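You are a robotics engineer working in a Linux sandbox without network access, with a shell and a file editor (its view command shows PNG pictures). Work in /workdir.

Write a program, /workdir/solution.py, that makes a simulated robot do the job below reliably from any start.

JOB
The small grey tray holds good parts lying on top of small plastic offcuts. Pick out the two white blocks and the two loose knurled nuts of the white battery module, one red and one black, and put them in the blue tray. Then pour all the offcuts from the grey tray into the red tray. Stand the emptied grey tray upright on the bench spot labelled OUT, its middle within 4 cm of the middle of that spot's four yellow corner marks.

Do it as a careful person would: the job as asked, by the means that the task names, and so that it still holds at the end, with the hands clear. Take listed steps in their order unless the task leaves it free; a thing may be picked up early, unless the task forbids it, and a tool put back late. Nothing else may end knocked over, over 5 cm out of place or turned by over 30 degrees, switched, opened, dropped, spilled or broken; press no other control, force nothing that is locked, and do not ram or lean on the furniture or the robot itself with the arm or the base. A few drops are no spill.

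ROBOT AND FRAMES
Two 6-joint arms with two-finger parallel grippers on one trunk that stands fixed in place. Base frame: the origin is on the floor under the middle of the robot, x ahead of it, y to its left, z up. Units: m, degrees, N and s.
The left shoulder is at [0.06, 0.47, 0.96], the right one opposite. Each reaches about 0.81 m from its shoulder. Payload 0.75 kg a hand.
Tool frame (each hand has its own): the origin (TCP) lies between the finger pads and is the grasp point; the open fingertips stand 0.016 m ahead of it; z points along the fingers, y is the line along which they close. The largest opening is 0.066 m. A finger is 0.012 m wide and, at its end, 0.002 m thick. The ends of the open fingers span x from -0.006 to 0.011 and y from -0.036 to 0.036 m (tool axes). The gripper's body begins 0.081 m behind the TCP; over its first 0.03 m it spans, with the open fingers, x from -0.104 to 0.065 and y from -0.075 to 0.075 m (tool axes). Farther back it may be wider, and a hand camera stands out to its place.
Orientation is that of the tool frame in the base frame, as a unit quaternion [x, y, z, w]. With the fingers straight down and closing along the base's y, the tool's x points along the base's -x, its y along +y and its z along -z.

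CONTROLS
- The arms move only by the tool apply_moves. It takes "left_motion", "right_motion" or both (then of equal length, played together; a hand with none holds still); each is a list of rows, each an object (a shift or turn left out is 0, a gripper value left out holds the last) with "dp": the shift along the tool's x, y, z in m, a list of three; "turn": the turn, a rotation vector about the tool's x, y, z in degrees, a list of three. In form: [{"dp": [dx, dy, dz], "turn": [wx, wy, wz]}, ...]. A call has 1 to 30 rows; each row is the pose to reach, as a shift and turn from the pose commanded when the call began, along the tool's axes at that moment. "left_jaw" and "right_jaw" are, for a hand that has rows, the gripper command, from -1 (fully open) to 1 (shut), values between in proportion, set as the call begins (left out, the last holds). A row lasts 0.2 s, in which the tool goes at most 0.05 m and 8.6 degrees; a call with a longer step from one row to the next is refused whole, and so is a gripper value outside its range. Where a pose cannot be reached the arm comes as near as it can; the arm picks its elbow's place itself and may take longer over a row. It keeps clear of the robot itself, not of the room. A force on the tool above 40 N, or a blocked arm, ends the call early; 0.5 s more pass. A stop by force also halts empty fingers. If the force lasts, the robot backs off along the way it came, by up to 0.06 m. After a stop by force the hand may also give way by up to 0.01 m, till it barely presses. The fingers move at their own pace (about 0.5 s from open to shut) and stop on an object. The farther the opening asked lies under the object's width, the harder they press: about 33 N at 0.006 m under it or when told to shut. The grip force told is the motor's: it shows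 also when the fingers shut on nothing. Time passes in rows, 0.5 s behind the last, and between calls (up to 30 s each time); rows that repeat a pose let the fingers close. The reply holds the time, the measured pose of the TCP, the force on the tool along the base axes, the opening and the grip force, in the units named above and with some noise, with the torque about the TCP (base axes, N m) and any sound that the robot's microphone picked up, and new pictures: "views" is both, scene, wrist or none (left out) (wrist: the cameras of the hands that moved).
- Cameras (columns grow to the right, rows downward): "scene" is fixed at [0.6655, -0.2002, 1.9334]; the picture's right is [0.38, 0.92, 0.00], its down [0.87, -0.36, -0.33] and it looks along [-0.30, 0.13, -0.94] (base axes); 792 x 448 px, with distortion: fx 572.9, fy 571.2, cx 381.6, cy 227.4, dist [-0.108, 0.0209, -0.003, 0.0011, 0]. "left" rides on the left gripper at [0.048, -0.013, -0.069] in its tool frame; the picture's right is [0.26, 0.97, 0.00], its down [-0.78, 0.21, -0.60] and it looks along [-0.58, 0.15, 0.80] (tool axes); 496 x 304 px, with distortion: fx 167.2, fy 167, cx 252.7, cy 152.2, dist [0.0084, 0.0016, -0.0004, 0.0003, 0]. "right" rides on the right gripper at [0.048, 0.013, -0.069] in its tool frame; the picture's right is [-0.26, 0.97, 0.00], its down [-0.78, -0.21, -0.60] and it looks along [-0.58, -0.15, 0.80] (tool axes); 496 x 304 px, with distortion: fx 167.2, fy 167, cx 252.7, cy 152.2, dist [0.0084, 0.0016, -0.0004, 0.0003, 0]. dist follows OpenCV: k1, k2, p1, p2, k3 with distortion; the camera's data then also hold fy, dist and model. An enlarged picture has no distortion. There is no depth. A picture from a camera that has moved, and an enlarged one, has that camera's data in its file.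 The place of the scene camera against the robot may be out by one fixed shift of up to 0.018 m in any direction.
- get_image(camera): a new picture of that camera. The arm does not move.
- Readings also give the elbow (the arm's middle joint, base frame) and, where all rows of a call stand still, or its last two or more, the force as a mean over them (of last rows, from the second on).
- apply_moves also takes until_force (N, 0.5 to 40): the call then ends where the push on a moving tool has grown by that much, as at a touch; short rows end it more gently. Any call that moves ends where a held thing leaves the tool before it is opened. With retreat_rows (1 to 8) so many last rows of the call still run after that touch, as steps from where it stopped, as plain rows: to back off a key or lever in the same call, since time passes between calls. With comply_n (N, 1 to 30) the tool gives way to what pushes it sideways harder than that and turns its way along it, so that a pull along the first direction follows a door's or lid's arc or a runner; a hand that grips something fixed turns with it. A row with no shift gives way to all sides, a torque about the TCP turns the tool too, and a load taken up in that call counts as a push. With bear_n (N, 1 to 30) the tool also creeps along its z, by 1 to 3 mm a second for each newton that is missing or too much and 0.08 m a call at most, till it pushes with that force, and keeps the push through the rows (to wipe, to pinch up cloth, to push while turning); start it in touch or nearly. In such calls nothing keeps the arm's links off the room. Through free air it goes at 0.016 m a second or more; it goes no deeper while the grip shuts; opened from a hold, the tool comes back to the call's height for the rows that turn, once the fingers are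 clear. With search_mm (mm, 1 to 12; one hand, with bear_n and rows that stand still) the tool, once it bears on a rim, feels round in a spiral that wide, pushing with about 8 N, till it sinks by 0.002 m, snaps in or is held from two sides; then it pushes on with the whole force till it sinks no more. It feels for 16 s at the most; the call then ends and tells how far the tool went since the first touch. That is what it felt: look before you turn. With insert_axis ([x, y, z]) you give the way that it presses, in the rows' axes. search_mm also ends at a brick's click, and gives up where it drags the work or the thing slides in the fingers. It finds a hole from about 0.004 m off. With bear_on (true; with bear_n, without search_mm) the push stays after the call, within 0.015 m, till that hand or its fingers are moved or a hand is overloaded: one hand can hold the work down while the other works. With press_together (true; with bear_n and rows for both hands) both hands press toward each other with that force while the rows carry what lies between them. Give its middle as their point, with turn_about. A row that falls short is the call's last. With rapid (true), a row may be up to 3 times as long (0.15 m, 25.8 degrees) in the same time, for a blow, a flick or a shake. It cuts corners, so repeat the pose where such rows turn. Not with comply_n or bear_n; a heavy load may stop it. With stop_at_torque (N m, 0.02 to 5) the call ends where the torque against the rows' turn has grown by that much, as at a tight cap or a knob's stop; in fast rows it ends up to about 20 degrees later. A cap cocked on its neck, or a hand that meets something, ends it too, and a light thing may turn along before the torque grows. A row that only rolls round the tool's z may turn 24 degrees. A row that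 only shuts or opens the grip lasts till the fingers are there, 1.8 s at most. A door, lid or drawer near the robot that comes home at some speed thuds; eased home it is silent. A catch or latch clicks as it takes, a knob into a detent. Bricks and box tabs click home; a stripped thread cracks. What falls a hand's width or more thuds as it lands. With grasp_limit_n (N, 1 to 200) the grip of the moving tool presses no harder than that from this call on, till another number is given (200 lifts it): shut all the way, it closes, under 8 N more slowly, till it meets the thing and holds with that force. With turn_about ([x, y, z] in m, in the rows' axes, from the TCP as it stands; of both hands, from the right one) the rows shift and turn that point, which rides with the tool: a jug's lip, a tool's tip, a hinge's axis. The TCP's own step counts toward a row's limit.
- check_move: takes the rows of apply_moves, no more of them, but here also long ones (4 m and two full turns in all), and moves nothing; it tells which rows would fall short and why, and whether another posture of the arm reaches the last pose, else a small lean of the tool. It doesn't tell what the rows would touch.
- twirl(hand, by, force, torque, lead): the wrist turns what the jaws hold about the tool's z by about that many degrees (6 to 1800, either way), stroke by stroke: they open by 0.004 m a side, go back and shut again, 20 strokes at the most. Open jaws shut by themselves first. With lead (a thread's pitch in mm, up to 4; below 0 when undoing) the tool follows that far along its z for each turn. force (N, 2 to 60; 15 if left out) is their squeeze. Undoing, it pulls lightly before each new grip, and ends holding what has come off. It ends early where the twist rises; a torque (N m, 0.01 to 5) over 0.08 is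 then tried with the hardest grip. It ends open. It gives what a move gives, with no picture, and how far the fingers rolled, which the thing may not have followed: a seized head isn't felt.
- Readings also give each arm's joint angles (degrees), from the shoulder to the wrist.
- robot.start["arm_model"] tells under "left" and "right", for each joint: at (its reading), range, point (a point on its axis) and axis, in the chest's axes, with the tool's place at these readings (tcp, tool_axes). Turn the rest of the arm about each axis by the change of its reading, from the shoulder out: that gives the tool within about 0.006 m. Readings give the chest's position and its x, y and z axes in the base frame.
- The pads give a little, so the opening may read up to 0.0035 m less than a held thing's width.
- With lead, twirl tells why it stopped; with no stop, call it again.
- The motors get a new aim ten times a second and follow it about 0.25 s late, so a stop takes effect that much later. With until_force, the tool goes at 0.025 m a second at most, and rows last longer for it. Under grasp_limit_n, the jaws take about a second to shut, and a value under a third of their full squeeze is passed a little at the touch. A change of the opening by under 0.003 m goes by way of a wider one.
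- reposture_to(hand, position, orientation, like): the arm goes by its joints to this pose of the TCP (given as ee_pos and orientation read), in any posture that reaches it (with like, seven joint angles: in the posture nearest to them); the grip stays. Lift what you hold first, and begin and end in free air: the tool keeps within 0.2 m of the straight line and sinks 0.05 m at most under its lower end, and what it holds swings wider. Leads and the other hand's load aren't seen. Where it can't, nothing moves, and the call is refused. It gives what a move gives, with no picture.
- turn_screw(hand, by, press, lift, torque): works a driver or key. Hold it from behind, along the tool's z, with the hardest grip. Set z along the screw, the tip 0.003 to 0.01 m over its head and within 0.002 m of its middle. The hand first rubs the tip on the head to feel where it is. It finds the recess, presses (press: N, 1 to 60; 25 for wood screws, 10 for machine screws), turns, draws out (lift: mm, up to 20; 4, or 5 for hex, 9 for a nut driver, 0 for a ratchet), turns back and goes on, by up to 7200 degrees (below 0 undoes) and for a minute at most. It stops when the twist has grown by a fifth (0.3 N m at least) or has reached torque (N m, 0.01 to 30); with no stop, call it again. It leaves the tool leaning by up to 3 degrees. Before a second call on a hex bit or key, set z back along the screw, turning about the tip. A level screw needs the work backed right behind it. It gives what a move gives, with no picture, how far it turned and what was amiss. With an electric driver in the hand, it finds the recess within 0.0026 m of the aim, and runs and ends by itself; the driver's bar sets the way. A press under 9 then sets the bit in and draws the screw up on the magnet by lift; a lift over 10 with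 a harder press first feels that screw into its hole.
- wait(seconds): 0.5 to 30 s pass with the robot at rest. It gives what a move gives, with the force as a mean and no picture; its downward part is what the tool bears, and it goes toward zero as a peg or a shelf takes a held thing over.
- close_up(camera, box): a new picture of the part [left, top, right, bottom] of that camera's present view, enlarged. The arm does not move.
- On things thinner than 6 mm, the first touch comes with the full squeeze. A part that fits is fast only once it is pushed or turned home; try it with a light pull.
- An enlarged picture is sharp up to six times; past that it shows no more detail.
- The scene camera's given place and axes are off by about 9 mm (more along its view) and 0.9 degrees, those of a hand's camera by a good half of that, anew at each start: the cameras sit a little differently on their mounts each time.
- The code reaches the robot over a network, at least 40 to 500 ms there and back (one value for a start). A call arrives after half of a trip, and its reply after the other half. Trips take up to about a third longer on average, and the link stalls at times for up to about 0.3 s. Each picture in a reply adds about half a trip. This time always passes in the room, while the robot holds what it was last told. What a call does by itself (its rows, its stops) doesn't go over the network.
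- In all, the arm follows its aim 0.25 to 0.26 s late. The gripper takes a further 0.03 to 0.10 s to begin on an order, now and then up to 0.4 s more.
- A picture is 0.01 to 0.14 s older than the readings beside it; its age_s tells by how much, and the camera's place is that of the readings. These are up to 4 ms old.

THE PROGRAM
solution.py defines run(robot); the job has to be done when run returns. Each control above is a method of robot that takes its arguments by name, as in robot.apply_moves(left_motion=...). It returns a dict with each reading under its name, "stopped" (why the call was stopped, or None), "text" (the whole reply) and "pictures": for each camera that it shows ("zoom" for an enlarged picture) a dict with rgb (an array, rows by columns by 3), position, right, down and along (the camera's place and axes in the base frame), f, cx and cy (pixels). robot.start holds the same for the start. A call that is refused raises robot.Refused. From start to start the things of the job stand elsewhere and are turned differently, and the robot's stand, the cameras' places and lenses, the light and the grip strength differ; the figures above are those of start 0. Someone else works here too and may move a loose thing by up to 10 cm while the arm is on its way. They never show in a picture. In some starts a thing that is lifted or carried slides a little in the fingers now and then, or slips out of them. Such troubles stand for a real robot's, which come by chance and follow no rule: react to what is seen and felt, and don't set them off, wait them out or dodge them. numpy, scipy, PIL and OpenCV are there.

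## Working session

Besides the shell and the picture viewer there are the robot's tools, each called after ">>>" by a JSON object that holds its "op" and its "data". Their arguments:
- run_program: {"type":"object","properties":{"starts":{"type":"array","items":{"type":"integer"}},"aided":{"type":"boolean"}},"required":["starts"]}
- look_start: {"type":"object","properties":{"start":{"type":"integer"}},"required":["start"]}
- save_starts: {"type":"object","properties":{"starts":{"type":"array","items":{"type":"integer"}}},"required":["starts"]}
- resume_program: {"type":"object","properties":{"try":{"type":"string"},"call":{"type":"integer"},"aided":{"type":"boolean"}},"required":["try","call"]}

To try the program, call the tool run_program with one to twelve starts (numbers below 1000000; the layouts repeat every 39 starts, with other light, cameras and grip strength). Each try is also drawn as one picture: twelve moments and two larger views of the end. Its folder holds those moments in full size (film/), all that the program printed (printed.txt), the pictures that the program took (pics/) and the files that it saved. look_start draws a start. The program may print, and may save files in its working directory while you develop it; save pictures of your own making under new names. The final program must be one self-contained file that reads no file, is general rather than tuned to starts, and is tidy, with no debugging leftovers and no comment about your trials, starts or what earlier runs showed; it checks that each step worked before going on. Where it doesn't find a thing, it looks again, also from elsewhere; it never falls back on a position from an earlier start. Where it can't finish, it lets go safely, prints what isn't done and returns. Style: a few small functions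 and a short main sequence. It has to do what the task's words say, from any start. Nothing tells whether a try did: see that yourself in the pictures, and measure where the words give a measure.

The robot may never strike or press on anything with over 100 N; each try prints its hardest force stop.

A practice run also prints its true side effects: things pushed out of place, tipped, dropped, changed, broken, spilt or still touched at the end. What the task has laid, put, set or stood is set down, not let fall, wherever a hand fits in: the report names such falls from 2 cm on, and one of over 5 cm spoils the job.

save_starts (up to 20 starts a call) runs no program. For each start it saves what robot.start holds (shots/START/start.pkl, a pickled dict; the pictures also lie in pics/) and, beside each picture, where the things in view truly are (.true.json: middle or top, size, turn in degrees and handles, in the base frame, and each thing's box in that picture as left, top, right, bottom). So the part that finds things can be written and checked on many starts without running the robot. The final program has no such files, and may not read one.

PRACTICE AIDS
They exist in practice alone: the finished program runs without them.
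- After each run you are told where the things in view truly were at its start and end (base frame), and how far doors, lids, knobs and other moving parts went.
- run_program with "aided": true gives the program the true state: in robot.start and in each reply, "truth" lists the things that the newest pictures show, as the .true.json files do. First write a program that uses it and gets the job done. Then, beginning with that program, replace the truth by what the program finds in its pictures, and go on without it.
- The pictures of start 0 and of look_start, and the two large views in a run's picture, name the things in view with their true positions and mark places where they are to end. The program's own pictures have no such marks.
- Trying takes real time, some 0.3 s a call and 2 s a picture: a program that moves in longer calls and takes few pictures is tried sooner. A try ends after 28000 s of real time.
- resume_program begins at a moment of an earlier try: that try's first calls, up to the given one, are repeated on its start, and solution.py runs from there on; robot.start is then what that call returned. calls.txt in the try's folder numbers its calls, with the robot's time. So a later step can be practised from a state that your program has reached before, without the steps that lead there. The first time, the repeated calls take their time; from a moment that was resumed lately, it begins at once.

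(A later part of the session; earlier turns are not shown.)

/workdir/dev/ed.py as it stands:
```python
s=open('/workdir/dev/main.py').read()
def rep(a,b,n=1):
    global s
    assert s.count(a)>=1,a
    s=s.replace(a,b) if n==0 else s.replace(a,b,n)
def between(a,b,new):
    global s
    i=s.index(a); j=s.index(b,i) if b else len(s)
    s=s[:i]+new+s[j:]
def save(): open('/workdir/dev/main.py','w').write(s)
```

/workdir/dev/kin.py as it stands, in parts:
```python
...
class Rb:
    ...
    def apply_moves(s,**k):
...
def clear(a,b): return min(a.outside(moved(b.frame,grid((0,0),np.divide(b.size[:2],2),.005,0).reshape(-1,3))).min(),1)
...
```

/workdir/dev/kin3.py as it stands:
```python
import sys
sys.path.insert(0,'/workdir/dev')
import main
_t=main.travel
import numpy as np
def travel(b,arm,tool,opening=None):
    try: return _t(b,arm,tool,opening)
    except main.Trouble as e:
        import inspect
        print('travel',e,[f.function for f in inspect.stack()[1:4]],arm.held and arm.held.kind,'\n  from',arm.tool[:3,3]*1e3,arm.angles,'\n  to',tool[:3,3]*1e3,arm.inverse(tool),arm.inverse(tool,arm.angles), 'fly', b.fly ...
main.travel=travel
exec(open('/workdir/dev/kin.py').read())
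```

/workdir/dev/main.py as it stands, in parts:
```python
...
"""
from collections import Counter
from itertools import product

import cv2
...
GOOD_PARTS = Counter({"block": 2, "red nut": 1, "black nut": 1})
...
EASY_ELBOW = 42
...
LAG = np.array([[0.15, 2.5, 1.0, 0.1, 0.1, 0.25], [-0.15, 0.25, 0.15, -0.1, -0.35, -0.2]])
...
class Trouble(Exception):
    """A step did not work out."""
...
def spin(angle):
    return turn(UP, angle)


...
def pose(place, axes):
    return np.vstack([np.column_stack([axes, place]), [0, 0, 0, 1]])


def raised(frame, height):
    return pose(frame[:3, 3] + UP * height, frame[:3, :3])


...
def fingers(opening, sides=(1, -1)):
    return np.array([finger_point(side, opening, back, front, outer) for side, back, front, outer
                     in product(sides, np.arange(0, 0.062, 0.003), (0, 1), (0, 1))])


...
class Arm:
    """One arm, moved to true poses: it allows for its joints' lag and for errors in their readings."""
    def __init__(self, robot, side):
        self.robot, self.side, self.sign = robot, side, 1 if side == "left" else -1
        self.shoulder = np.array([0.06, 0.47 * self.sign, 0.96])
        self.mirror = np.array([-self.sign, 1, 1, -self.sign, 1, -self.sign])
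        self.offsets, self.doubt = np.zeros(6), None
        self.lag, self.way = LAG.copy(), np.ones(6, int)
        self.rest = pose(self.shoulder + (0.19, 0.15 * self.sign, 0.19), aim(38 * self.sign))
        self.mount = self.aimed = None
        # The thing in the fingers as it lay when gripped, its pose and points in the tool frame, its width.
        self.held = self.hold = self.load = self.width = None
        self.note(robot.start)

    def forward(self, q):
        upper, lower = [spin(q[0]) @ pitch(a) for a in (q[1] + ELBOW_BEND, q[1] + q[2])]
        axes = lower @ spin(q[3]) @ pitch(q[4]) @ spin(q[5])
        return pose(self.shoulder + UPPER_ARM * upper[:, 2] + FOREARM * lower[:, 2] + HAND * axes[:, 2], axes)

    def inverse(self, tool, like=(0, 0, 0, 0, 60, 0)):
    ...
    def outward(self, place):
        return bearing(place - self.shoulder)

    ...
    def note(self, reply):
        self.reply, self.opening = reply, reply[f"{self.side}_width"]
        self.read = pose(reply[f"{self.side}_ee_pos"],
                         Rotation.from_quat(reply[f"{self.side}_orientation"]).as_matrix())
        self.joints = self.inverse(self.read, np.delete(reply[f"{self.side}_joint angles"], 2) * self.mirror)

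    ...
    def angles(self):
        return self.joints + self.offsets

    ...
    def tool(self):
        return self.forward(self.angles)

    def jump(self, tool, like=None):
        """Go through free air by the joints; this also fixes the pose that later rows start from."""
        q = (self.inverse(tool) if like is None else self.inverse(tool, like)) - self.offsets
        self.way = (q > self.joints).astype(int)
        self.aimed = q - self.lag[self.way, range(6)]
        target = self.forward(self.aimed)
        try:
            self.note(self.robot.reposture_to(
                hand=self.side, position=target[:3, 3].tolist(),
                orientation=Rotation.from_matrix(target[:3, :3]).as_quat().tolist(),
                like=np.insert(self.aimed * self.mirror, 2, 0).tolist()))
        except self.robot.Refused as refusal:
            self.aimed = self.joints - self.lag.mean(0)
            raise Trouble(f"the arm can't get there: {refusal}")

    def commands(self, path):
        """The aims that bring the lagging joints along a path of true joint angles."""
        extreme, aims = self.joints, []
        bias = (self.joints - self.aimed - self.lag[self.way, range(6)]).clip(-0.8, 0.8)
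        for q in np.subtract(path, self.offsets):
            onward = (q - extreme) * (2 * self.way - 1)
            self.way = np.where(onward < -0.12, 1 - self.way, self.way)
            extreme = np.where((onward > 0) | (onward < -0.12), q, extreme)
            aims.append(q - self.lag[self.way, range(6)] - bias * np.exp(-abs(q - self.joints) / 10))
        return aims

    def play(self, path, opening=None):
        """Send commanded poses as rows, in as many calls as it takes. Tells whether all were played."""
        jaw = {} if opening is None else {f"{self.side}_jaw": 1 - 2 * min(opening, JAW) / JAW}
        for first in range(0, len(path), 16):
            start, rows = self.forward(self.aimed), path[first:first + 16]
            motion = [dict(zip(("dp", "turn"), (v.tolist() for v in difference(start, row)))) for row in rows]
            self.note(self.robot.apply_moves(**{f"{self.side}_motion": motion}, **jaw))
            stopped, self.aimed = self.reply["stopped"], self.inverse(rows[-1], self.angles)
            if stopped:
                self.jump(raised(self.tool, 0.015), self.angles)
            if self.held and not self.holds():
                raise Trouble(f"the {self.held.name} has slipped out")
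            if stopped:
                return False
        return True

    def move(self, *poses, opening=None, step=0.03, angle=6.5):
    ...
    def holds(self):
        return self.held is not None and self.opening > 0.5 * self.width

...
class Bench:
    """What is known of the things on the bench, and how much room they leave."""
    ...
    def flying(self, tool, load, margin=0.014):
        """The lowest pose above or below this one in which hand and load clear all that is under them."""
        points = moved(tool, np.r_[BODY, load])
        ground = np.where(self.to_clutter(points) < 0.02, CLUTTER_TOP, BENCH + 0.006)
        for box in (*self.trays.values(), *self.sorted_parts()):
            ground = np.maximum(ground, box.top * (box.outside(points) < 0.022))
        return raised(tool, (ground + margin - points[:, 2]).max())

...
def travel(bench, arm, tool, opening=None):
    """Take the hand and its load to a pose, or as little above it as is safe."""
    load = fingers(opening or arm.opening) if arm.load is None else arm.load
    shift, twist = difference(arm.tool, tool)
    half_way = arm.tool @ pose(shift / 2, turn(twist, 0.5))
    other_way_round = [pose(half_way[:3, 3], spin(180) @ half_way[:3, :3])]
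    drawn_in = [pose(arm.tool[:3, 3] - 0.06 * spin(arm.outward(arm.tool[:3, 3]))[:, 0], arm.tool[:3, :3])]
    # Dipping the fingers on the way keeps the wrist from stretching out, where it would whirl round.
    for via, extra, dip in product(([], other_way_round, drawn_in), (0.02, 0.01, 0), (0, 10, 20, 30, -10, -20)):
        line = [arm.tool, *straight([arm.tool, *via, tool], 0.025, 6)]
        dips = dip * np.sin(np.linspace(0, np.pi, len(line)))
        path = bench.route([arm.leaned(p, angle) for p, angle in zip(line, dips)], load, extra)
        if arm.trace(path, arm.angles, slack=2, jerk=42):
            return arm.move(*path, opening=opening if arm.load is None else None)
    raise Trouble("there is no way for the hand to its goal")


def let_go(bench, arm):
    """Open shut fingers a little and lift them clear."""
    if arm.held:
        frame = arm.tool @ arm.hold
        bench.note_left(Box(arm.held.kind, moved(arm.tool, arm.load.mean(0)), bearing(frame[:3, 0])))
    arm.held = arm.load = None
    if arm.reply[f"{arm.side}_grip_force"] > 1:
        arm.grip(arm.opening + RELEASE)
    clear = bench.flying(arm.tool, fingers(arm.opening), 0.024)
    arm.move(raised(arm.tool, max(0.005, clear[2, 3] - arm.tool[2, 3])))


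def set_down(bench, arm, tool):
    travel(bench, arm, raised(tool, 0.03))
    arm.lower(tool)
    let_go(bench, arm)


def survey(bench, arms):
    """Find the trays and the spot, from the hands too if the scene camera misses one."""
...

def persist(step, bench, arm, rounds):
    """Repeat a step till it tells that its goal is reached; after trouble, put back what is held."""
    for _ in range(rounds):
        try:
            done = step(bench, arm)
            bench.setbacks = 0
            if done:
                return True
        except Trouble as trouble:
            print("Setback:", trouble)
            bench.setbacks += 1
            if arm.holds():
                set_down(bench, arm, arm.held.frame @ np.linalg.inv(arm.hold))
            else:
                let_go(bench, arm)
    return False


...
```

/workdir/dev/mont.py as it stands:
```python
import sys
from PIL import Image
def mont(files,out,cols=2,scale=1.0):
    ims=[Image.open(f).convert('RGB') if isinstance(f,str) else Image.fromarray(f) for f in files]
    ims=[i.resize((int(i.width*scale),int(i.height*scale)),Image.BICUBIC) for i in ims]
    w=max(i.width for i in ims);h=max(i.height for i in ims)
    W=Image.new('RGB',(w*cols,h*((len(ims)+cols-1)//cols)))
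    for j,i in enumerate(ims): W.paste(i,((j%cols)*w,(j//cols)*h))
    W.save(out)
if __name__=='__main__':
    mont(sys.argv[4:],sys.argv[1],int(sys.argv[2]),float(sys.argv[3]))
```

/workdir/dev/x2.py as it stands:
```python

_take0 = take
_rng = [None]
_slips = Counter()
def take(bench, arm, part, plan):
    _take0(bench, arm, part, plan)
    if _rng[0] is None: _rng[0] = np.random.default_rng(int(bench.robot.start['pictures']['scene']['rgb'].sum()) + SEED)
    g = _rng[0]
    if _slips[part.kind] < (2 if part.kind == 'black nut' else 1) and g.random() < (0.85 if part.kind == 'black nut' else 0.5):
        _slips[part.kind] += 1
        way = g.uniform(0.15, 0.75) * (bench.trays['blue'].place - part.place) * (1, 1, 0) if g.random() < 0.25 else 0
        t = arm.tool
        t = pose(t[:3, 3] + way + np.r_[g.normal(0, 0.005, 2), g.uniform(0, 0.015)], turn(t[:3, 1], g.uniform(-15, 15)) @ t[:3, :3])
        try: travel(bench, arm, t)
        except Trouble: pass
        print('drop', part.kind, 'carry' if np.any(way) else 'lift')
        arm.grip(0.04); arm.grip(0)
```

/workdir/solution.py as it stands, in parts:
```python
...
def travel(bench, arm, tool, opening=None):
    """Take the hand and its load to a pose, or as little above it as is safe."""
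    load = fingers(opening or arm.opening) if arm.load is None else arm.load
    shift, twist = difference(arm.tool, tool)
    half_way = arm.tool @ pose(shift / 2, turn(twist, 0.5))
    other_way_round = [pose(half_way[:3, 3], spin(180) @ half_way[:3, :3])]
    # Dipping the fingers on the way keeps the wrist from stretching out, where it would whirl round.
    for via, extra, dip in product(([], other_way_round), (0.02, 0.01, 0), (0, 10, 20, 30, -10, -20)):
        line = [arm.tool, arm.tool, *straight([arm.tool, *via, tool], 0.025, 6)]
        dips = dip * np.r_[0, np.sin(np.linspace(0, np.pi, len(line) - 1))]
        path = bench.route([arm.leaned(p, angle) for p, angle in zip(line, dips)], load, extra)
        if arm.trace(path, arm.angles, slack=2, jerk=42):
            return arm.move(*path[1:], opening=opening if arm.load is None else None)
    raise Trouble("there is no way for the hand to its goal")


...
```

```bash
cd /workdir/dev; cat > e8.py <<'EOF'
from ed import *
rep('''    drawn_in = [pose(arm.tool[:3, 3] - 0.06 * spin(arm.outward(arm.tool[:3, 3]))[:, 0], arm.tool[:3, :3])]
''','')
rep('([], other_way_round, drawn_in)','([], other_way_round)')
rep('''    """Open shut fingers a little and lift them clear."""''','''    """Open shut fingers a little and lift them clear; draw an outstretched arm in a little."""''')
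rep('''    clear = bench.flying(arm.tool, fingers(arm.opening), 0.024)
    arm.move(raised(arm.tool, max(0.005, clear[2, 3] - arm.tool[2, 3])))
''','''    clear = max(raised(arm.tool, 0.005), bench.flying(arm.tool, fingers(arm.opening), 0.024), key=height_of)
    drawn_in = pose(clear[:3, 3] - 0.02 * spin(arm.outward(clear[:3, 3]))[:, 0], clear[:3, :3])
    arm.move(*([clear] if arm.angles[2] > EASY_ELBOW else [clear, drawn_in]))
''')
rep('''def raised(frame, height):''','''def height_of(frame):
    return frame[2, 3]


def raised(frame, height):''')
rep('from collections import Counter\n','from collections import Counter\nfrom contextlib import suppress\n')
rep('''        self.mount = self.aimed = None
''','''        self.mount = None
''')
rep('''        self.note(robot.start)

''','''        self.note(robot.start)
        self.aimed = self.joints - LAG.mean(0)

''')
between('''    def jump(self''','''    def commands(''','''    def order(self, control, **arguments):
        try:
            self.note(control(**arguments))
        except self.robot.Refused as refusal:
            raise Trouble(f"a move is refused: {refusal}")

    def jump(self, tool, like=None):
        """Go through free air by the joints; this also fixes the pose that later rows start from."""
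        q = (self.inverse(tool) if like is None else self.inverse(tool, like)) - self.offsets
        way = (q > self.joints).astype(int)
        aimed = q - self.lag[way, range(6)]
        target = self.forward(aimed)
        self.order(self.robot.reposture_to, hand=self.side, position=target[:3, 3].tolist(),
                   orientation=Rotation.from_matrix(target[:3, :3]).as_quat().tolist(),
                   like=np.insert(aimed * self.mirror, 2, 0).tolist())
        self.way, self.aimed = way, aimed

''')
rep('''            self.note(self.robot.apply_moves(**{f"{self.side}_motion": motion}, **jaw))
''','''            self.order(self.robot.apply_moves, **{f"{self.side}_motion": motion}, **jaw)
''')
between('def persist(','',
'''def withdraw(bench, arm):
    travel(bench, arm, arm.rest)
    return True


def put_back(bench, arm):
    """Set what is held down where it was taken, or else as low as it goes here, and lift the hand clear."""
    with suppress(Trouble):
        if arm.holds():
            return set_down(bench, arm, arm.held.frame @ np.linalg.inv(arm.hold))
    with suppress(Trouble):
        if arm.holds():
            arm.move(min(arm.tool, bench.flying(arm.tool, arm.load, 0), key=height_of))
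    with suppress(Trouble):
        let_go(bench, arm)


def persist(step, bench, arm, rounds):
    """Repeat a step till it tells that its goal is reached; after trouble, put back what is held."""
    for _ in range(rounds):
        try:
            done = step(bench, arm)
            bench.setbacks = 0
            if done:
                return True
        except Trouble as trouble:
            print("Setback:", trouble)
            bench.setbacks += 1
            put_back(bench, arm)
    return False


def work(bench, arm):
    """Do the steps of the job in their order."""
    if not persist(get_ready, bench, arm, 4):
        raise Trouble("nothing is sorted or poured, as the hand camera can't be brought in line")
    if not persist(sort_parts, bench, arm, 18):
        print("Not done: not all good parts are seen in the blue tray")
        if GOOD_PARTS - bench.delivered:
            raise Trouble("nothing is poured, as a good part may still be in the grey tray")
    if not persist(clear_tray, bench, arm, 6):
        raise Trouble("the grey tray is not seen empty on the spot")


def run(robot):
    bench, arms, arm = Bench(robot), [Arm(robot, side) for side in ("left", "right")], None
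    try:
        survey(bench, arms)
        arm = arms[int(bench.trays["grey"].place[1] < 0)]
        work(bench, arm)
    except Trouble as trouble:
        print("Not done:", trouble)
    if arm and not persist(withdraw, bench, arm, 3):
        print("Not done: the arm is not back at rest")
''')
save()
EOF
python e8.py; (timeout 500 python kin3.py blue 0:1 26); cd ..; (cat dev/main.py dev/tail.py; echo "SEED=1"; cat dev/x2.py) > solution.py; (cd dev; nohup python kin.py none 0:1 > k_none.txt 2>&1 &)
```

```text
.
```

>>> {"op": "run_program", "data": {"starts": [55,59,60,61,62,63], "aided": true}}

```text
start 55: the program ran to its end; ended at 261 s after 185 calls; force stops 0; side effects: spacer tipped; picture: runs/022_start55/film.png
truly, at the start (base frame, m): spacer block middle [0.47, 0.116, 0.9], turned 90.0 degrees; busbar tray top [0.4, -0.163, 0.884], turned 80.0 degrees; spacer block middle [0.47, 0.185, 0.898], turned 89.0 degrees; knurled terminal nut middle [0.486, 0.148, 0.894], turned 89.0 degrees; knurled terminal nut middle [0.454, 0.149, 0.894], turned 92.0 degrees; scrap tray middle [0.47, 0.15, 0.9], turned 90.0 degrees; reject tray middle [0.458, 0.382, 0.9], turned -97.0 degrees; plastic offcut middle [0.485, 0.125, 0.887], turned 90.0 degrees; plastic offcut middle [0.485, 0.17, 0.887], turned 110.0 degrees; plastic offcut middle [0.455, 0.17, 0.887], turned 150.0 degrees; outfeed spot top [0.69, 0.18, 0.88], turned 90.0 degrees; busbar tray middle [0.4, -0.163, 0.89], turned 80.0 degrees
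truly, at the end (base frame, m): spacer block middle [0.37, -0.077, 0.902], turned -69.0 degrees; busbar tray top [0.4, -0.163, 0.884], turned 80.0 degrees; spacer block middle [0.445, -0.09, 0.893], turned 127.0 degrees; knurled terminal nut middle [0.418, -0.12, 0.891], turned 46.0 degrees; knurled terminal nut middle [0.377, -0.12, 0.891], turned 18.0 degrees; scrap tray middle [0.688, 0.184, 0.9], turned 81.0 degrees; reject tray middle [0.458, 0.382, 0.9], turned -97.0 degrees; plastic offcut middle [0.431, 0.409, 0.887], turned -38.0 degrees; plastic offcut middle [0.435, 0.487, 0.891], turned -111.0 degrees; plastic offcut middle [0.481, 0.493, 0.887], turned 85.0 degrees; plastic offcut middle [0.405, 0.406, 0.887], turned -129.0 degrees; outfeed spot top [0.69, 0.18, 0.88], turned 90.0 degrees; knurled terminal nut middle [0.646, 0.59, 0.946], turned -87.0 degrees
truly, parts that move: test button slides from 0 (shut) to 3 (open) mm: -0 at the start, -0 to -0 on the way, -0 at the end; probe switch turns from 0 (shut) to 90 (open) degrees: 0 at the start, 0 to 0 on the way, 0 at the end; emergency stop button slides from 0 (shut) to 8 (open) mm: 0 at the start, 0 to 0 on the way, 0 at the end; test range dial turns from 0 (shut) to 90 (open) degrees: 0 at the start, 0 to 0 on the way, 0 at the end; right clamp arm turns from 0 (shut) to 85 (open) degrees: 0 at the start, 0 to 0 on the way, 0 at the end
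drop block carry
Setback: the block has slipped out
drop black nut lift
Setback: the black nut has slipped out
drop black nut lift
Setback: the black nut has slipped out
Setback: no block is found where the fingers can take it
calls 185 clock 260.8

start 59: the program ran to its end; ended at 375 s after 287 calls; force stops 0; side effects: spacer tipped; spacer was dropped, not set down; spacer block was let fall 5 cm into its place; picture: runs/022_start59/film.png
truly, at the start (base frame, m): spacer block middle [0.37, 0.116, 0.9], turned 90.0 degrees; busbar tray top [0.372, -0.137, 0.884], turned 99.0 degrees; spacer block middle [0.37, 0.185, 0.898], turned 89.0 degrees; knurled terminal nut middle [0.386, 0.148, 0.894], turned 89.0 degrees; knurled terminal nut middle [0.354, 0.149, 0.894], turned 92.0 degrees; scrap tray middle [0.37, 0.15, 0.9], turned 90.0 degrees; reject tray middle [0.389, 0.47, 0.9], turned -94.0 degrees; plastic offcut middle [0.385, 0.125, 0.887], turned 90.0 degrees; plastic offcut middle [0.385, 0.17, 0.887], turned 110.0 degrees; plastic offcut middle [0.355, 0.125, 0.887], turned 130.0 degrees; plastic offcut middle [0.355, 0.17, 0.887], turned 150.0 degrees; outfeed spot top [0.59, 0.18, 0.88], turned 90.0 degrees; knurled terminal nut middle [0.554, 0.45, 0.946], turned -87.0 degrees; sponge middle [0.55, -0.325, 0.896]; busbar tray middle [0.372, -0.137, 0.89], turned 99.0 degrees; battery module middle [0.55, 0.52, 0.913], turned -87.0 degrees
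truly, at the end (base frame, m): spacer block middle [0.39, -0.093, 0.894], turned 126.0 degrees; busbar tray top [0.372, -0.137, 0.884], turned 99.0 degrees; spacer block middle [0.362, 0.216, 0.904], turned 111.0 degrees; knurled terminal nut middle [0.343, -0.098, 0.891], turned 15.0 degrees; knurled terminal nut middle [0.367, -0.053, 0.891], turned 42.0 degrees; scrap tray middle [0.369, 0.168, 0.9], turned 90.0 degrees; reject tray middle [0.389, 0.47, 0.9], turned -94.0 degrees; plastic offcut middle [0.386, 0.138, 0.887], turned 100.0 degrees; plastic offcut middle [0.388, 0.191, 0.887], turned 99.0 degrees; plastic offcut middle [0.362, 0.125, 0.887], turned 159.0 degrees; plastic offcut middle [0.346, 0.169, 0.887], turned 179.0 degrees; outfeed spot top [0.59, 0.18, 0.88], turned 90.0 degrees; knurled terminal nut middle [0.546, 0.59, 0.946], turned -87.0 degrees; battery module middle [0.55, 0.52, 0.913], turned -87.0 degrees; knurled terminal nut middle [0.554, 0.45, 0.946], turned -87.0 degrees
truly, parts that move: test button slides from 0 (shut) to 3 (open) mm: -0 at the start, -0 to -0 on the way, -0 at the end; probe switch turns from 0 (shut) to 90 (open) degrees: 0 at the start, 0 to 0 on the way, 0 at the end; emergency stop button slides from 0 (shut) to 8 (open) mm: 0 at the start, 0 to 0 on the way, 0 at the end
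drop block lift
Setback: the block has slipped out
drop red nut lift
Setback: the red nut has slipped out
drop black nut lift
Setback: the black nut has slipped out
drop black nut lift
Setback: the black nut has slipped out
Setback: no block is found where the fingers can take it
Setback: no block is found where the fingers can take it
Setback: no block is found where the fingers can take it
Setback: no block is found where the fingers can take it
Setback: no block is found where the fingers can take it
Setback: no block is found where the fingers can take it
Setback: no block is found where the fingers can take it
Setback: no block is found where the fingers can take it
Setback: no block is found where the fingers can take it
Setback: no block is found where the fingers can take it
Setback: no block is found where the fingers can take it
Not done: not all good parts are seen in the blue tray
Not done: nothing is poured, as a good part may still be in the grey tray
calls 287 clock 374.6

start 60: the program ran to its end; ended at 282 s after 189 calls; force stops 0; side effects: module/black nut tipped; picture: runs/022_start60/film.png
truly, at the start (base frame, m): spacer block middle [0.47, 0.116, 0.9], turned 90.0 degrees; busbar tray top [0.43, -0.185, 0.884], turned 133.0 degrees; spacer block middle [0.47, 0.185, 0.898], turned 89.0 degrees; knurled terminal nut middle [0.486, 0.148, 0.894], turned 89.0 degrees; knurled terminal nut middle [0.454, 0.149, 0.894], turned 92.0 degrees; scrap tray middle [0.47, 0.15, 0.9], turned 90.0 degrees; reject tray middle [0.437, 0.415, 0.9], turned 63.0 degrees; plastic offcut middle [0.485, 0.125, 0.887], turned 90.0 degrees; plastic offcut middle [0.485, 0.17, 0.887], turned 110.0 degrees; plastic offcut middle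 [0.455, 0.17, 0.887], turned 150.0 degrees; outfeed spot top [0.69, 0.18, 0.88], turned 90.0 degrees; busbar tray middle [0.43, -0.185, 0.89], turned 133.0 degrees
truly, at the end (base frame, m): spacer block middle [0.444, -0.143, 0.894], turned -54.0 degrees; busbar tray top [0.43, -0.185, 0.884], turned 133.0 degrees; spacer block middle [0.405, -0.162, 0.893], turned 119.0 degrees; knurled terminal nut middle [0.37, -0.13, 0.891], turned 25.0 degrees; knurled terminal nut middle [0.413, -0.113, 0.896], turned -18.0 degrees; scrap tray middle [0.692, 0.175, 0.9], turned 90.0 degrees; reject tray middle [0.437, 0.415, 0.9], turned 63.0 degrees; plastic offcut middle [0.39, 0.309, 0.887], turned 56.0 degrees; plastic offcut middle [0.472, 0.393, 0.887], turned -170.0 degrees; plastic offcut middle [0.331, 0.349, 0.891], turned -170.0 degrees; plastic offcut middle [0.447, 0.357, 0.895], turned 162.0 degrees; outfeed spot top [0.69, 0.18, 0.88], turned 90.0 degrees; knurled terminal nut middle [0.646, 0.59, 0.946], turned -87.0 degrees
truly, parts that move: test button slides from 0 (shut) to 3 (open) mm: -0 at the start, -0 to -0 on the way, -0 at the end; probe switch turns from 0 (shut) to 90 (open) degrees: 0 at the start, 0 to 0 on the way, 0 at the end
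drop block carry
Setback: the block has slipped out
drop black nut lift
Setback: the black nut has slipped out
drop black nut lift
Setback: the black nut has slipped out
Setback: the fingers have not closed on the black nut
calls 189 clock 281.5

start 61: the program ran to its end; ended at 416 s after 276 calls; force stops 0; side effects: module/black nut was dropped, not set down; knurled terminal nut was let fall 5 cm into its place; picture: runs/022_start61/film.png
truly, at the start (base frame, m): spacer block middle [0.42, 0.066, 0.9], turned 90.0 degrees; busbar tray top [0.384, -0.194, 0.884], turned -177.0 degrees; spacer block middle [0.42, 0.135, 0.898], turned 89.0 degrees; knurled terminal nut middle [0.436, 0.098, 0.894], turned 89.0 degrees; knurled terminal nut middle [0.404, 0.099, 0.894], turned 92.0 degrees; scrap tray middle [0.42, 0.1, 0.9], turned 90.0 degrees; reject tray middle [0.411, 0.503, 0.9], turned 113.0 degrees; plastic offcut middle [0.435, 0.075, 0.887], turned 90.0 degrees; plastic offcut middle [0.435, 0.12, 0.887], turned 110.0 degrees; plastic offcut middle [0.405, 0.075, 0.887], turned 130.0 degrees; plastic offcut middle [0.405, 0.12, 0.887], turned 150.0 degrees; outfeed spot top [0.64, 0.13, 0.88], turned 90.0 degrees; busbar tray middle [0.384, -0.194, 0.89], turned -177.0 degrees; sponge middle [0.6, -0.375, 0.896]; knurled terminal nut middle [0.604, 0.4, 0.946], turned -87.0 degrees
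truly, at the end (base frame, m): spacer block middle [0.436, -0.154, 0.894], turned 121.0 degrees; busbar tray top [0.384, -0.195, 0.884], turned -177.0 degrees; spacer block middle [0.395, -0.175, 0.893], turned 118.0 degrees; knurled terminal nut middle [0.351, -0.174, 0.891], turned -124.0 degrees; knurled terminal nut middle [0.408, 0.099, 0.891], turned 88.0 degrees; scrap tray middle [0.42, 0.1, 0.9], turned 90.0 degrees; reject tray middle [0.411, 0.503, 0.9], turned 113.0 degrees; plastic offcut middle [0.434, 0.065, 0.887], turned 75.0 degrees; plastic offcut middle [0.431, 0.139, 0.887], turned 110.0 degrees; plastic offcut middle [0.405, 0.075, 0.887], turned 142.0 degrees; plastic offcut middle [0.405, 0.123, 0.887], turned 152.0 degrees; outfeed spot top [0.64, 0.13, 0.88], turned 90.0 degrees; knurled terminal nut middle [0.596, 0.54, 0.946], turned -87.0 degrees
truly, parts that move: test button slides from 0 (shut) to 3 (open) mm: -0 at the start, -0 to -0 on the way, -0 at the end; probe switch turns from 0 (shut) to 90 (open) degrees: 0 at the start, 0 to 0 on the way, 0 at the end; emergency stop button slides from 0 (shut) to 8 (open) mm: 0 at the start, 0 to 0 on the way, 0 at the end
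drop red nut carry
Setback: the red nut has slipped out
drop black nut carry
Setback: the black nut has slipped out
Setback: no black nut is found where the fingers can take it
Setback: the black nut is not where it was seen
Setback: the black nut is not where it was seen
Setback: no black nut is found where the fingers can take it
Setback: the black nut is not where it was seen
Setback: the black nut is not where it was seen
Setback: no black nut is found where the fingers can take it
Setback: the black nut is not where it was seen
Setback: the black nut is not where it was seen
Setback: the fingers have not closed on the black nut
Setback: the black nut is not where it was seen
Setback: the black nut is not where it was seen
Setback: no black nut is found where the fingers can take it
Not done: not all good parts are seen in the blue tray
Not done: nothing is poured, as a good part may still be in the grey tray
calls 276 clock 416.3

start 62: the program ran to its end; ended at 447 s after 286 calls; force stops 0; side effects: spacer tipped; module/black nut tipped; spacer was dropped, not set down; spacer block was let fall 6 cm into its place; picture: runs/022_start62/film.png
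truly, at the start (base frame, m): spacer block middle [0.47, 0.116, 0.9], turned 90.0 degrees; busbar tray top [0.501, -0.113, 0.884], turned -50.0 degrees; spacer block middle [0.47, 0.185, 0.898], turned 89.0 degrees; knurled terminal nut middle [0.486, 0.148, 0.894], turned 89.0 degrees; knurled terminal nut middle [0.454, 0.149, 0.894], turned 92.0 degrees; scrap tray middle [0.47, 0.15, 0.9], turned 90.0 degrees; reject tray middle [0.414, 0.375, 0.9], turned 94.0 degrees; plastic offcut middle [0.485, 0.125, 0.887], turned 90.0 degrees; plastic offcut middle [0.485, 0.17, 0.887], turned 110.0 degrees; plastic offcut middle [0.455, 0.125, 0.887], turned 130.0 degrees; plastic offcut middle [0.455, 0.17, 0.887], turned 150.0 degrees; outfeed spot top [0.69, 0.18, 0.88], turned 90.0 degrees
truly, at the end (base frame, m): spacer block middle [0.474, 0.104, 0.902], turned 105.0 degrees; busbar tray top [0.501, -0.114, 0.884], turned -50.0 degrees; spacer block middle [0.506, -0.058, 0.893], turned 130.0 degrees; knurled terminal nut middle [0.468, -0.075, 0.891], turned 59.0 degrees; knurled terminal nut middle [0.427, -0.083, 0.895], turned -54.0 degrees; scrap tray middle [0.469, 0.151, 0.9], turned 90.0 degrees; reject tray middle [0.414, 0.375, 0.9], turned 94.0 degrees; plastic offcut middle [0.492, 0.128, 0.887], turned 117.0 degrees; plastic offcut middle [0.485, 0.183, 0.887], turned 106.0 degrees; plastic offcut middle [0.451, 0.127, 0.887], turned 116.0 degrees; plastic offcut middle [0.454, 0.172, 0.887], turned 151.0 degrees; outfeed spot top [0.69, 0.18, 0.88], turned 90.0 degrees
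truly, parts that move: test button slides from 0 (shut) to 3 (open) mm: -0 at the start, -0 to -0 on the way, -0 at the end; probe switch turns from 0 (shut) to 90 (open) degrees: 0 at the start, 0 to 0 on the way, 0 at the end
drop block lift
Setback: the block has slipped out
drop black nut lift
Setback: the black nut has slipped out
drop black nut carry
Setback: the black nut has slipped out
Setback: no block is found where the fingers can take it
Setback: no block is found where the fingers can take it
Setback: no block is found where the fingers can take it
Setback: no block is found where the fingers can take it
Setback: no block is found where the fingers can take it
Setback: no block is found where the fingers can take it
Setback: no block is found where the fingers can take it
Setback: no block is found where the fingers can take it
Setback: no block is found where the fingers can take it
Setback: no block is found where the fingers can take it
Setback: no block is found where the fingers can take it
Setback: no block is found where the fingers can take it
Not done: not all good parts are seen in the blue tray
Not done: nothing is poured, as a good part may still be in the grey tray
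calls 286 clock 446.8

start 63: the program ran to its end; ended at 248 s after 173 calls; force stops 0; side effects: module/black nut tipped; picture: runs/022_start63/film.png
truly, at the start (base frame, m): spacer block middle [0.37, 0.066, 0.9], turned 90.0 degrees; busbar tray top [0.41, -0.181, 0.884], turned -65.0 degrees; spacer block middle [0.37, 0.135, 0.898], turned 89.0 degrees; knurled terminal nut middle [0.386, 0.098, 0.894], turned 89.0 degrees; knurled terminal nut middle [0.354, 0.099, 0.894], turned 92.0 degrees; scrap tray middle [0.37, 0.1, 0.9], turned 90.0 degrees; reject tray middle [0.326, 0.393, 0.9], turned -74.0 degrees; plastic offcut middle [0.385, 0.075, 0.887], turned 90.0 degrees; plastic offcut middle [0.385, 0.12, 0.887], turned 110.0 degrees; plastic offcut middle [0.355, 0.075, 0.887], turned 130.0 degrees; plastic offcut middle [0.355, 0.12, 0.887], turned 150.0 degrees; outfeed spot top [0.59, 0.13, 0.88], turned 90.0 degrees; sponge middle [0.55, -0.375, 0.896]; knurled terminal nut middle [0.554, 0.4, 0.946], turned -87.0 degrees; busbar tray middle [0.41, -0.181, 0.89], turned -65.0 degrees; battery module middle [0.55, 0.47, 0.913], turned -87.0 degrees
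truly, at the end (base frame, m): spacer block middle [0.419, -0.14, 0.894], turned 119.0 degrees; busbar tray top [0.41, -0.181, 0.884], turned -65.0 degrees; spacer block middle [0.395, -0.196, 0.893], turned 117.0 degrees; knurled terminal nut middle [0.358, -0.137, 0.891], turned 32.0 degrees; knurled terminal nut middle [0.391, -0.102, 0.891], turned -35.0 degrees; scrap tray middle [0.583, 0.128, 0.9], turned 91.0 degrees; reject tray middle [0.326, 0.393, 0.9], turned -74.0 degrees; plastic offcut middle [0.298, 0.315, 0.887], turned 91.0 degrees; plastic offcut middle [0.277, 0.375, 0.887], turned 29.0 degrees; plastic offcut middle [0.321, 0.341, 0.891], turned -115.0 degrees; plastic offcut middle [0.348, 0.372, 0.887], turned -176.0 degrees; outfeed spot top [0.59, 0.13, 0.88], turned 90.0 degrees; knurled terminal nut middle [0.546, 0.54, 0.946], turned -87.0 degrees; battery module middle [0.55, 0.47, 0.913], turned -87.0 degrees; knurled terminal nut middle [0.554, 0.4, 0.946], turned -87.0 degrees
truly, parts that move: test button slides from 0 (shut) to 3 (open) mm: -0 at the start, -0 to -0 on the way, -0 at the end; probe switch turns from 0 (shut) to 90 (open) degrees: 0 at the start, 0 to 0 on the way, 0 at the end; emergency stop button slides from 0 (shut) to 8 (open) mm: 0 at the start, 0 to 0 on the way, 0 at the end; test range dial turns from 0 (shut) to 90 (open) degrees: 0 at the start, 0 to 0 on the way, 0 at the end
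drop red nut lift
Setback: the red nut has slipped out
drop black nut lift
Setback: the black nut has slipped out
drop black nut lift
Setback: the black nut has slipped out
calls 173 clock 248.2
```

```bash
cd /workdir; cat dev/show.py; grep -n "find_parts\|TROUBLE\|plan_grasp\|grip" runs/022_start61/log.txt | sed -n 1,200p | cut -c1-160 | tail -60
```

```text
"""show.py cols scale run:call,call ..."""
import sys,pickle; sys.path.insert(0,'/workdir/dev')
from mont import mont
ims=[]
for a in sys.argv[3:]:
    run,ids=a.split(':'); L=pickle.load(open(f'/workdir/runs/{run}/log.pkl','rb'))[1]
    ims+=[list(L[int(i)-1][2]['pictures'].values())[0]['rgb'] for i in ids.split(',')]
mont(ims,'/workdir/dev/a.png',int(sys.argv[1]),float(sys.argv[2]))
99:#78 106s grip 0.0 -> 25.0 [436.  120.3 908.4] h14 t30 
106:#84 115s grip 36.0 -> 35.9 [ 341.2 -174.5  907.4] h-66 t40 
112:#88 118s find_parts block[ 387.4 -178.6]-63 block[ 428.6 -160.9]-59 
113:#88 118s find_parts red nut[ 345.3 -185.1]-90 
117:#92 124s find_parts black nut[402.2  91.8]0 
118:#92 124s plan_grasp [405.5  91.7 907.5] h-1 t0 o37 
121:#94 127s find_parts black nut[402.2  91.6]0 
124:#97 131s grip 0.0 -> 21.8 [406.4  91.7 907. ] h-0 t0 
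126:travel TROUBLE there is no way for the hand to its goal [407.8  93.1 959.2] h-0 t1 [-47.4  32.6  61.5   0.2  85.4 -47.3] -> [ 387.4 -113.8  969. ] h-0 t2 [-
127:#99 134s grip 40.0 -> 40.2 [408.1  92.9 960.7] h-0 t1 
128:#100 play TROUBLE the black nut has slipped out
129:#100 grip TROUBLE the black nut has slipped out
130:#101 136s grip 11.0 -> 10.9 [408.2  93.1 962.7] h-0 t1 
136:#105 140s find_parts block[ 386.  -179.6]-63 block[ 428.3 -161. ]-59 
137:#105 140s find_parts red nut[ 346.9 -183. ]-45 
149:#121 163s find_parts block[ 388.7 -178. ]-62 block[ 429.1 -159.7]-59 
150:#121 163s find_parts red nut[ 343.8 -183.8]-90 
154:#125 168s find_parts black nut[404.7  94.1]0 
155:#125 168s plan_grasp [405.7  94.3 907.9] h-165 t20 o37 
163:#132 180s find_parts block[ 387.3 -178.6]-63 block[ 428.4 -160.4]-59 
164:#132 180s find_parts red nut[ 345.5 -185.2]-90 
168:#136 185s find_parts black nut[403.8  92.5]0 
169:#136 185s plan_grasp [404.8  92.7 907.9] h-165 t20 o37 
177:#144 202s find_parts block[ 385.3 -179.8]-63 block[ 427.4 -161. ]-59 
178:#144 202s find_parts red nut[ 346.1 -183.4]-90 
190:#160 225s find_parts block[ 387.9 -178.6]-63 block[ 428.3 -160.3]-59 
191:#160 225s find_parts red nut[ 343.1 -184.8]-90 
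195:#164 230s find_parts black nut[404.6  94.4]0 
196:#164 230s plan_grasp [405.6  94.6 907.9] h-165 t20 o37 
204:#171 242s find_parts block[ 386.9 -178.4]-63 block[ 427.8 -160.2]-59 
205:#171 242s find_parts red nut[ 344.8 -184.6]-90 
209:#175 247s find_parts black nut[405.1  92.8]0 
210:#175 247s plan_grasp [406.   93.  907.9] h-165 t20 o37 
218:#183 263s find_parts block[ 386.5 -179.6]-62 block[ 428.7 -160.8]-60 
219:#183 263s find_parts red nut[ 347.2 -183. ]-90 
231:#199 286s find_parts block[ 390.1 -177.1]-62 block[ 430.4 -158.7]-59 
232:#199 286s find_parts red nut[ 345.2 -183.6]-90 
236:#203 291s find_parts black nut[405.   94.1]0 
237:#203 291s plan_grasp [406.   94.3 907.9] h-165 t20 o37 
245:#210 303s find_parts block[ 388.2 -177.9]-63 block[ 429.2 -159.6]-58 
246:#210 303s find_parts red nut[ 346.3 -185. ]-90 
250:#214 308s find_parts black nut[405.6  92. ]0 
251:#214 308s plan_grasp [406.6  92.3 907.9] h-165 t20 o37 
259:#222 324s find_parts block[ 386.  -179.7]-63 block[ 427.8 -160.7]-59 
260:#222 324s find_parts red nut[ 346.9 -183.5]-90 
264:#226 329s find_parts black nut[426.8 132.9]0 
265:#226 329s plan_grasp [425.3 130.2 910.5] h60 t30 o28 
268:#229 338s find_parts black nut[425.5 127.7]0 
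271:#232 342s grip 0.0 -> 0.0 [423.3 124.9 910.7] h60 t30 
272:#233 343s grip 11.0 -> 10.9 [423.2 124.9 909.2] h60 t30 
278:#239 354s find_parts block[ 389. -178.]-63 block[ 429.2 -159.3]-59 
279:#239 354s find_parts red nut[ 344.  -184.1]-90 
283:#243 359s find_parts black nut[405.6  94.1]0 
284:#243 359s plan_grasp [406.5  94.4 907.9] h-165 t20 o37 
292:#250 370s find_parts block[ 388.2 -177.3]-63 block[ 429.2 -158.7]-59 
293:#250 370s find_parts red nut[ 346.3 -184.5]-90 
297:#254 376s find_parts black nut[405.5  91.7]0 
298:#254 376s plan_grasp [406.5  92.  907.9] h-165 t20 o37 
306:#262 392s find_parts block[ 385.6 -179.6]-63 block[ 427.5 -160.7]-59 
307:#262 392s find_parts red nut[ 346.6 -183.4]-45 
```

```bash
cd /workdir; sed -n 118,176p runs/022_start61/log.txt | cut -c1-200; python dev/show.py 3 0.7 022_start61:109,125,127,136,138,148
```

```text
#92 124s plan_grasp [405.5  91.7 907.5] h-1 t0 o37 
#93 127s move [405.5  91.7 950. ] h-1 t0 err [-1.6 -2.8  3.3] [ 0.2 -0.5  0. ] F[ 15 -16   1] w37.1 
#94 127s fit_tray grey[418.3  93.7]90 off [ 0.8 -0.4  0.  -3.6  0.1  0.1] 
#94 127s find_parts black nut[402.2  91.6]0 
#95 128s move [405.5  91.6 914.5] h-1 t0 err [ 0.3 -0.8 -0.3] [0.  0.4 0.4] F[ 2 -3  7] w37.1 
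#96 130s move [405.5  91.6 907.5] h-1 t0 err [ 0.4  0.3 -0.5] [-0.   0.1  0.1] F[ 8 -9 12] w36.7 
#97 131s grip 0.0 -> 21.8 [406.4  91.7 907. ] h-0 t0 
#98 132s move [406.4  91.7 958. ] h-0 t0 err [1.4 1.3 1.2] [ 0.2 -0.6 -0.3] F[-2 -1 -8] w21.8 
travel TROUBLE there is no way for the hand to its goal [407.8  93.1 959.2] h-0 t1 [-47.4  32.6  61.5   0.2  85.4 -47.3] -> [ 387.4 -113.8  969. ] h-0 t2 [-60.2  61.5  11.2  -2.  108.1 -60.7]
#99 134s grip 40.0 -> 40.2 [408.1  92.9 960.7] h-0 t1 
#100 play TROUBLE the black nut has slipped out
#100 grip TROUBLE the black nut has slipped out
#101 136s grip 11.0 -> 10.9 [408.2  93.1 962.7] h-0 t1 
#102 137s move [408.2  93.1 967.7] h-0 t1 err [-0.   0.2 -1. ] [0.  0.1 0. ] F[-1  1 -8] w10.9 
#102 137s let_go  
#103 140s move [ 303.9  -93.4 1060.1] h-34 t30 err [-0.2 -0.7 -0.4] [ 0.1 -0.2 -0.1] F[-10  24  -7] w65.5 
#104 140s fit_tray blue[ 376.8 -202.1]2 off [ 0.8 -0.3  0.  -3.6  0.2  0.1] 
#105 140s fit_tray blue[ 377.4 -202.2]2 off [ 0.8 -0.3  0.  -3.5  0.3  0.2] 
#105 140s find_parts block[ 386.  -179.6]-63 block[ 428.3 -161. ]-59 
#105 140s find_parts red nut[ 346.9 -183. ]-45 
#107 145s move [417.2  91.4 980. ] h-115 t0 err [ 0.2  1.6 -5.7] [ 0.8  0.2 -0.2] F[ 2 -4  5] w65.5 
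#108 145s fit_tray grey[416.3  93.9]89 off [ 0.7 -0.4 -0.  -3.4  0.4 -0. ] 
#109 145s fit_tray grey[416.1  94. ]90 off [ 0.7 -0.3  0.  -3.5  0.4  0.1] 
#111 151s move [ 368.   111.  1078.9] h-15 t5 err [ 0.1 -1.4  5.3] [ 0.4 -0.3  0.2] F[ 2 -1 -9] w65.5 
#113 153s move [ 381.9  111.3 1078.9] h-14 t5 err [-3.7  0.3  0.4] [ 0.2 -0.3  0.1] F[-14  17 -11] w65.5 
#115 156s move [ 308.1  -88.7 1033.4] h-40 t35 err [ 3.  -0.9  0.5] [ 0.1 -0.2 -0.1] F[-8 21 -6] w65.5 
#117 157s move [ 311.1  -89.6 1038.8] h-40 t35 err [-0.5 -0.5 -0.1] [-0.3 -0.   0.4] F[-8 22 -7] w65.5 
#117 157s let_go  
#119 163s move [ 350.1  -74.1 1060.3] h-124 t35 err [-0.6 -0.7  1.8] [-0.1 -0.3 -0.2] F[-12  22 -10] w65.5 
#120 163s fit_tray blue[ 378.3 -200.9]2 off [ 0.7 -0.3  0.1 -3.5  0.3 -0. ] 
#121 163s fit_tray blue[ 378.2 -201.4]2 off [ 0.8 -0.3  0.1 -3.6  0.3 -0.1] 
#121 163s find_parts block[ 388.7 -178. ]-62 block[ 429.1 -159.7]-59 
#121 163s find_parts red nut[ 343.8 -183.8]-90 
#123 168s move [417.1  91.7 980. ] h-65 t0 err [-1.6  0.4 -0.5] [-0.1  0.2  0.2] F[-17  18  -7] w65.5 
#124 168s fit_tray grey[416.   94.6]90 off [ 0.7 -0.4  0.  -3.5  0.4 -0.2] 
#125 168s fit_tray grey[416.6  94.8]90 off [ 0.7 -0.4  0.  -3.3  0.3 -0.3] 
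#125 168s find_parts black nut[404.7  94.1]0 
#125 168s plan_grasp [405.7  94.3 907.9] h-165 t20 o37 
#127 175s move [405.7  94.3 951.8] h-165 t20 err [ 0.   1.6 -1.2] [ 0.1  0.3 -0.6] F[ 1 -1  5] w36.7 
#128 175s fit_tray grey[416.1  95.1]89 off [ 0.7 -0.3  0.  -3.3  0.4 -0.4] 
#129 176s move [405.7  96.1 962. ] h-165 t20 err [-0.1 -0.8 -2.1] [-0.  -0.2  0.4] F[-21  19  -5] w36.7 
#129 176s let_go  
#130 180s move [ 331.2  -75.  1057.4] h-81 t30 err [-1.2 -1.6  1.3] [ 0.1 -0.1 -0.2] F[-4  8 -2] w65.5 
#131 180s fit_tray blue[ 377.3 -201.2]3 off [ 0.7 -0.3  0.  -3.4  0.3 -0.5] 
#132 180s fit_tray blue[ 377.8 -202.2]3 off [ 0.7 -0.3  0.1 -3.4  0.2 -0.6] 
#132 180s find_parts block[ 387.3 -178.6]-63 block[ 428.4 -160.4]-59 
#132 180s find_parts red nut[ 345.5 -185.2]-90 
#134 185s move [418.6  95.1 980.1] h-1 t0 err [-0.2  0.7 -0.1] [ 0.  -0.1  0.1] F[-16  18  -7] w65.5 
#135 185s fit_tray grey[416.4  93.4]90 off [ 0.7 -0.4 -0.  -3.6  0.4 -0.4] 
#136 185s fit_tray grey[415.7  93.9]90 off [ 0.8 -0.3 -0.  -3.8  0.5 -0.3] 
#136 185s find_parts black nut[403.8  92.5]0 
#136 185s plan_grasp [404.8  92.7 907.9] h-165 t20 o37 
#138 194s move [404.8  92.7 951.8] h-165 t20 err [ 2.3 -0.2 -0. ] [-0.1  0.1 -0.3] F[ 3 -2  6] w36.7 
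#139 194s fit_tray grey[415.6  93.9]89 off [ 0.8 -0.2 -0.1 -3.8  0.4 -0.3] 
#140 195s move [407.3  92.6 961.9] h-165 t20 err [ 1.2 -0.6 -0.5] [-0.1  0.2  0.2] F[-21  19  -6] w36.7 
#140 195s let_go  
#142 202s move [ 304.1  -93.7 1060.1] h-34 t30 err [-1.1  2.8 -0.7] [-0.   0.1  0.1] F[ -9  26 -10] w65.5 
#143 202s fit_tray blue[ 375.7 -202.1]3 off [ 0.8 -0.2 -0.1 -3.7  0.4 -0.3] 
#144 202s fit_tray blue[ 376.8 -202.4]2 off [ 0.7 -0.3 -0.1 -3.6  0.5 -0.2] Traceback (most recent call last):
  File "/workdir/dev/show.py", line 7, in <module>
    ims+=[list(L[int(i)-1][2]['pictures'].values())[0]['rgb'] for i in ids.split(',')]
          ~~~~~~~~~~~~~~~~~~~~~~~~~~~~~~~~~~~~~~~~~^^^
IndexError: list index out of range
```

```bash
cd /workdir; python dev/show.py 3 0.7 022_start61:94,109,125,128,136,139
```

```text
(no output)
```

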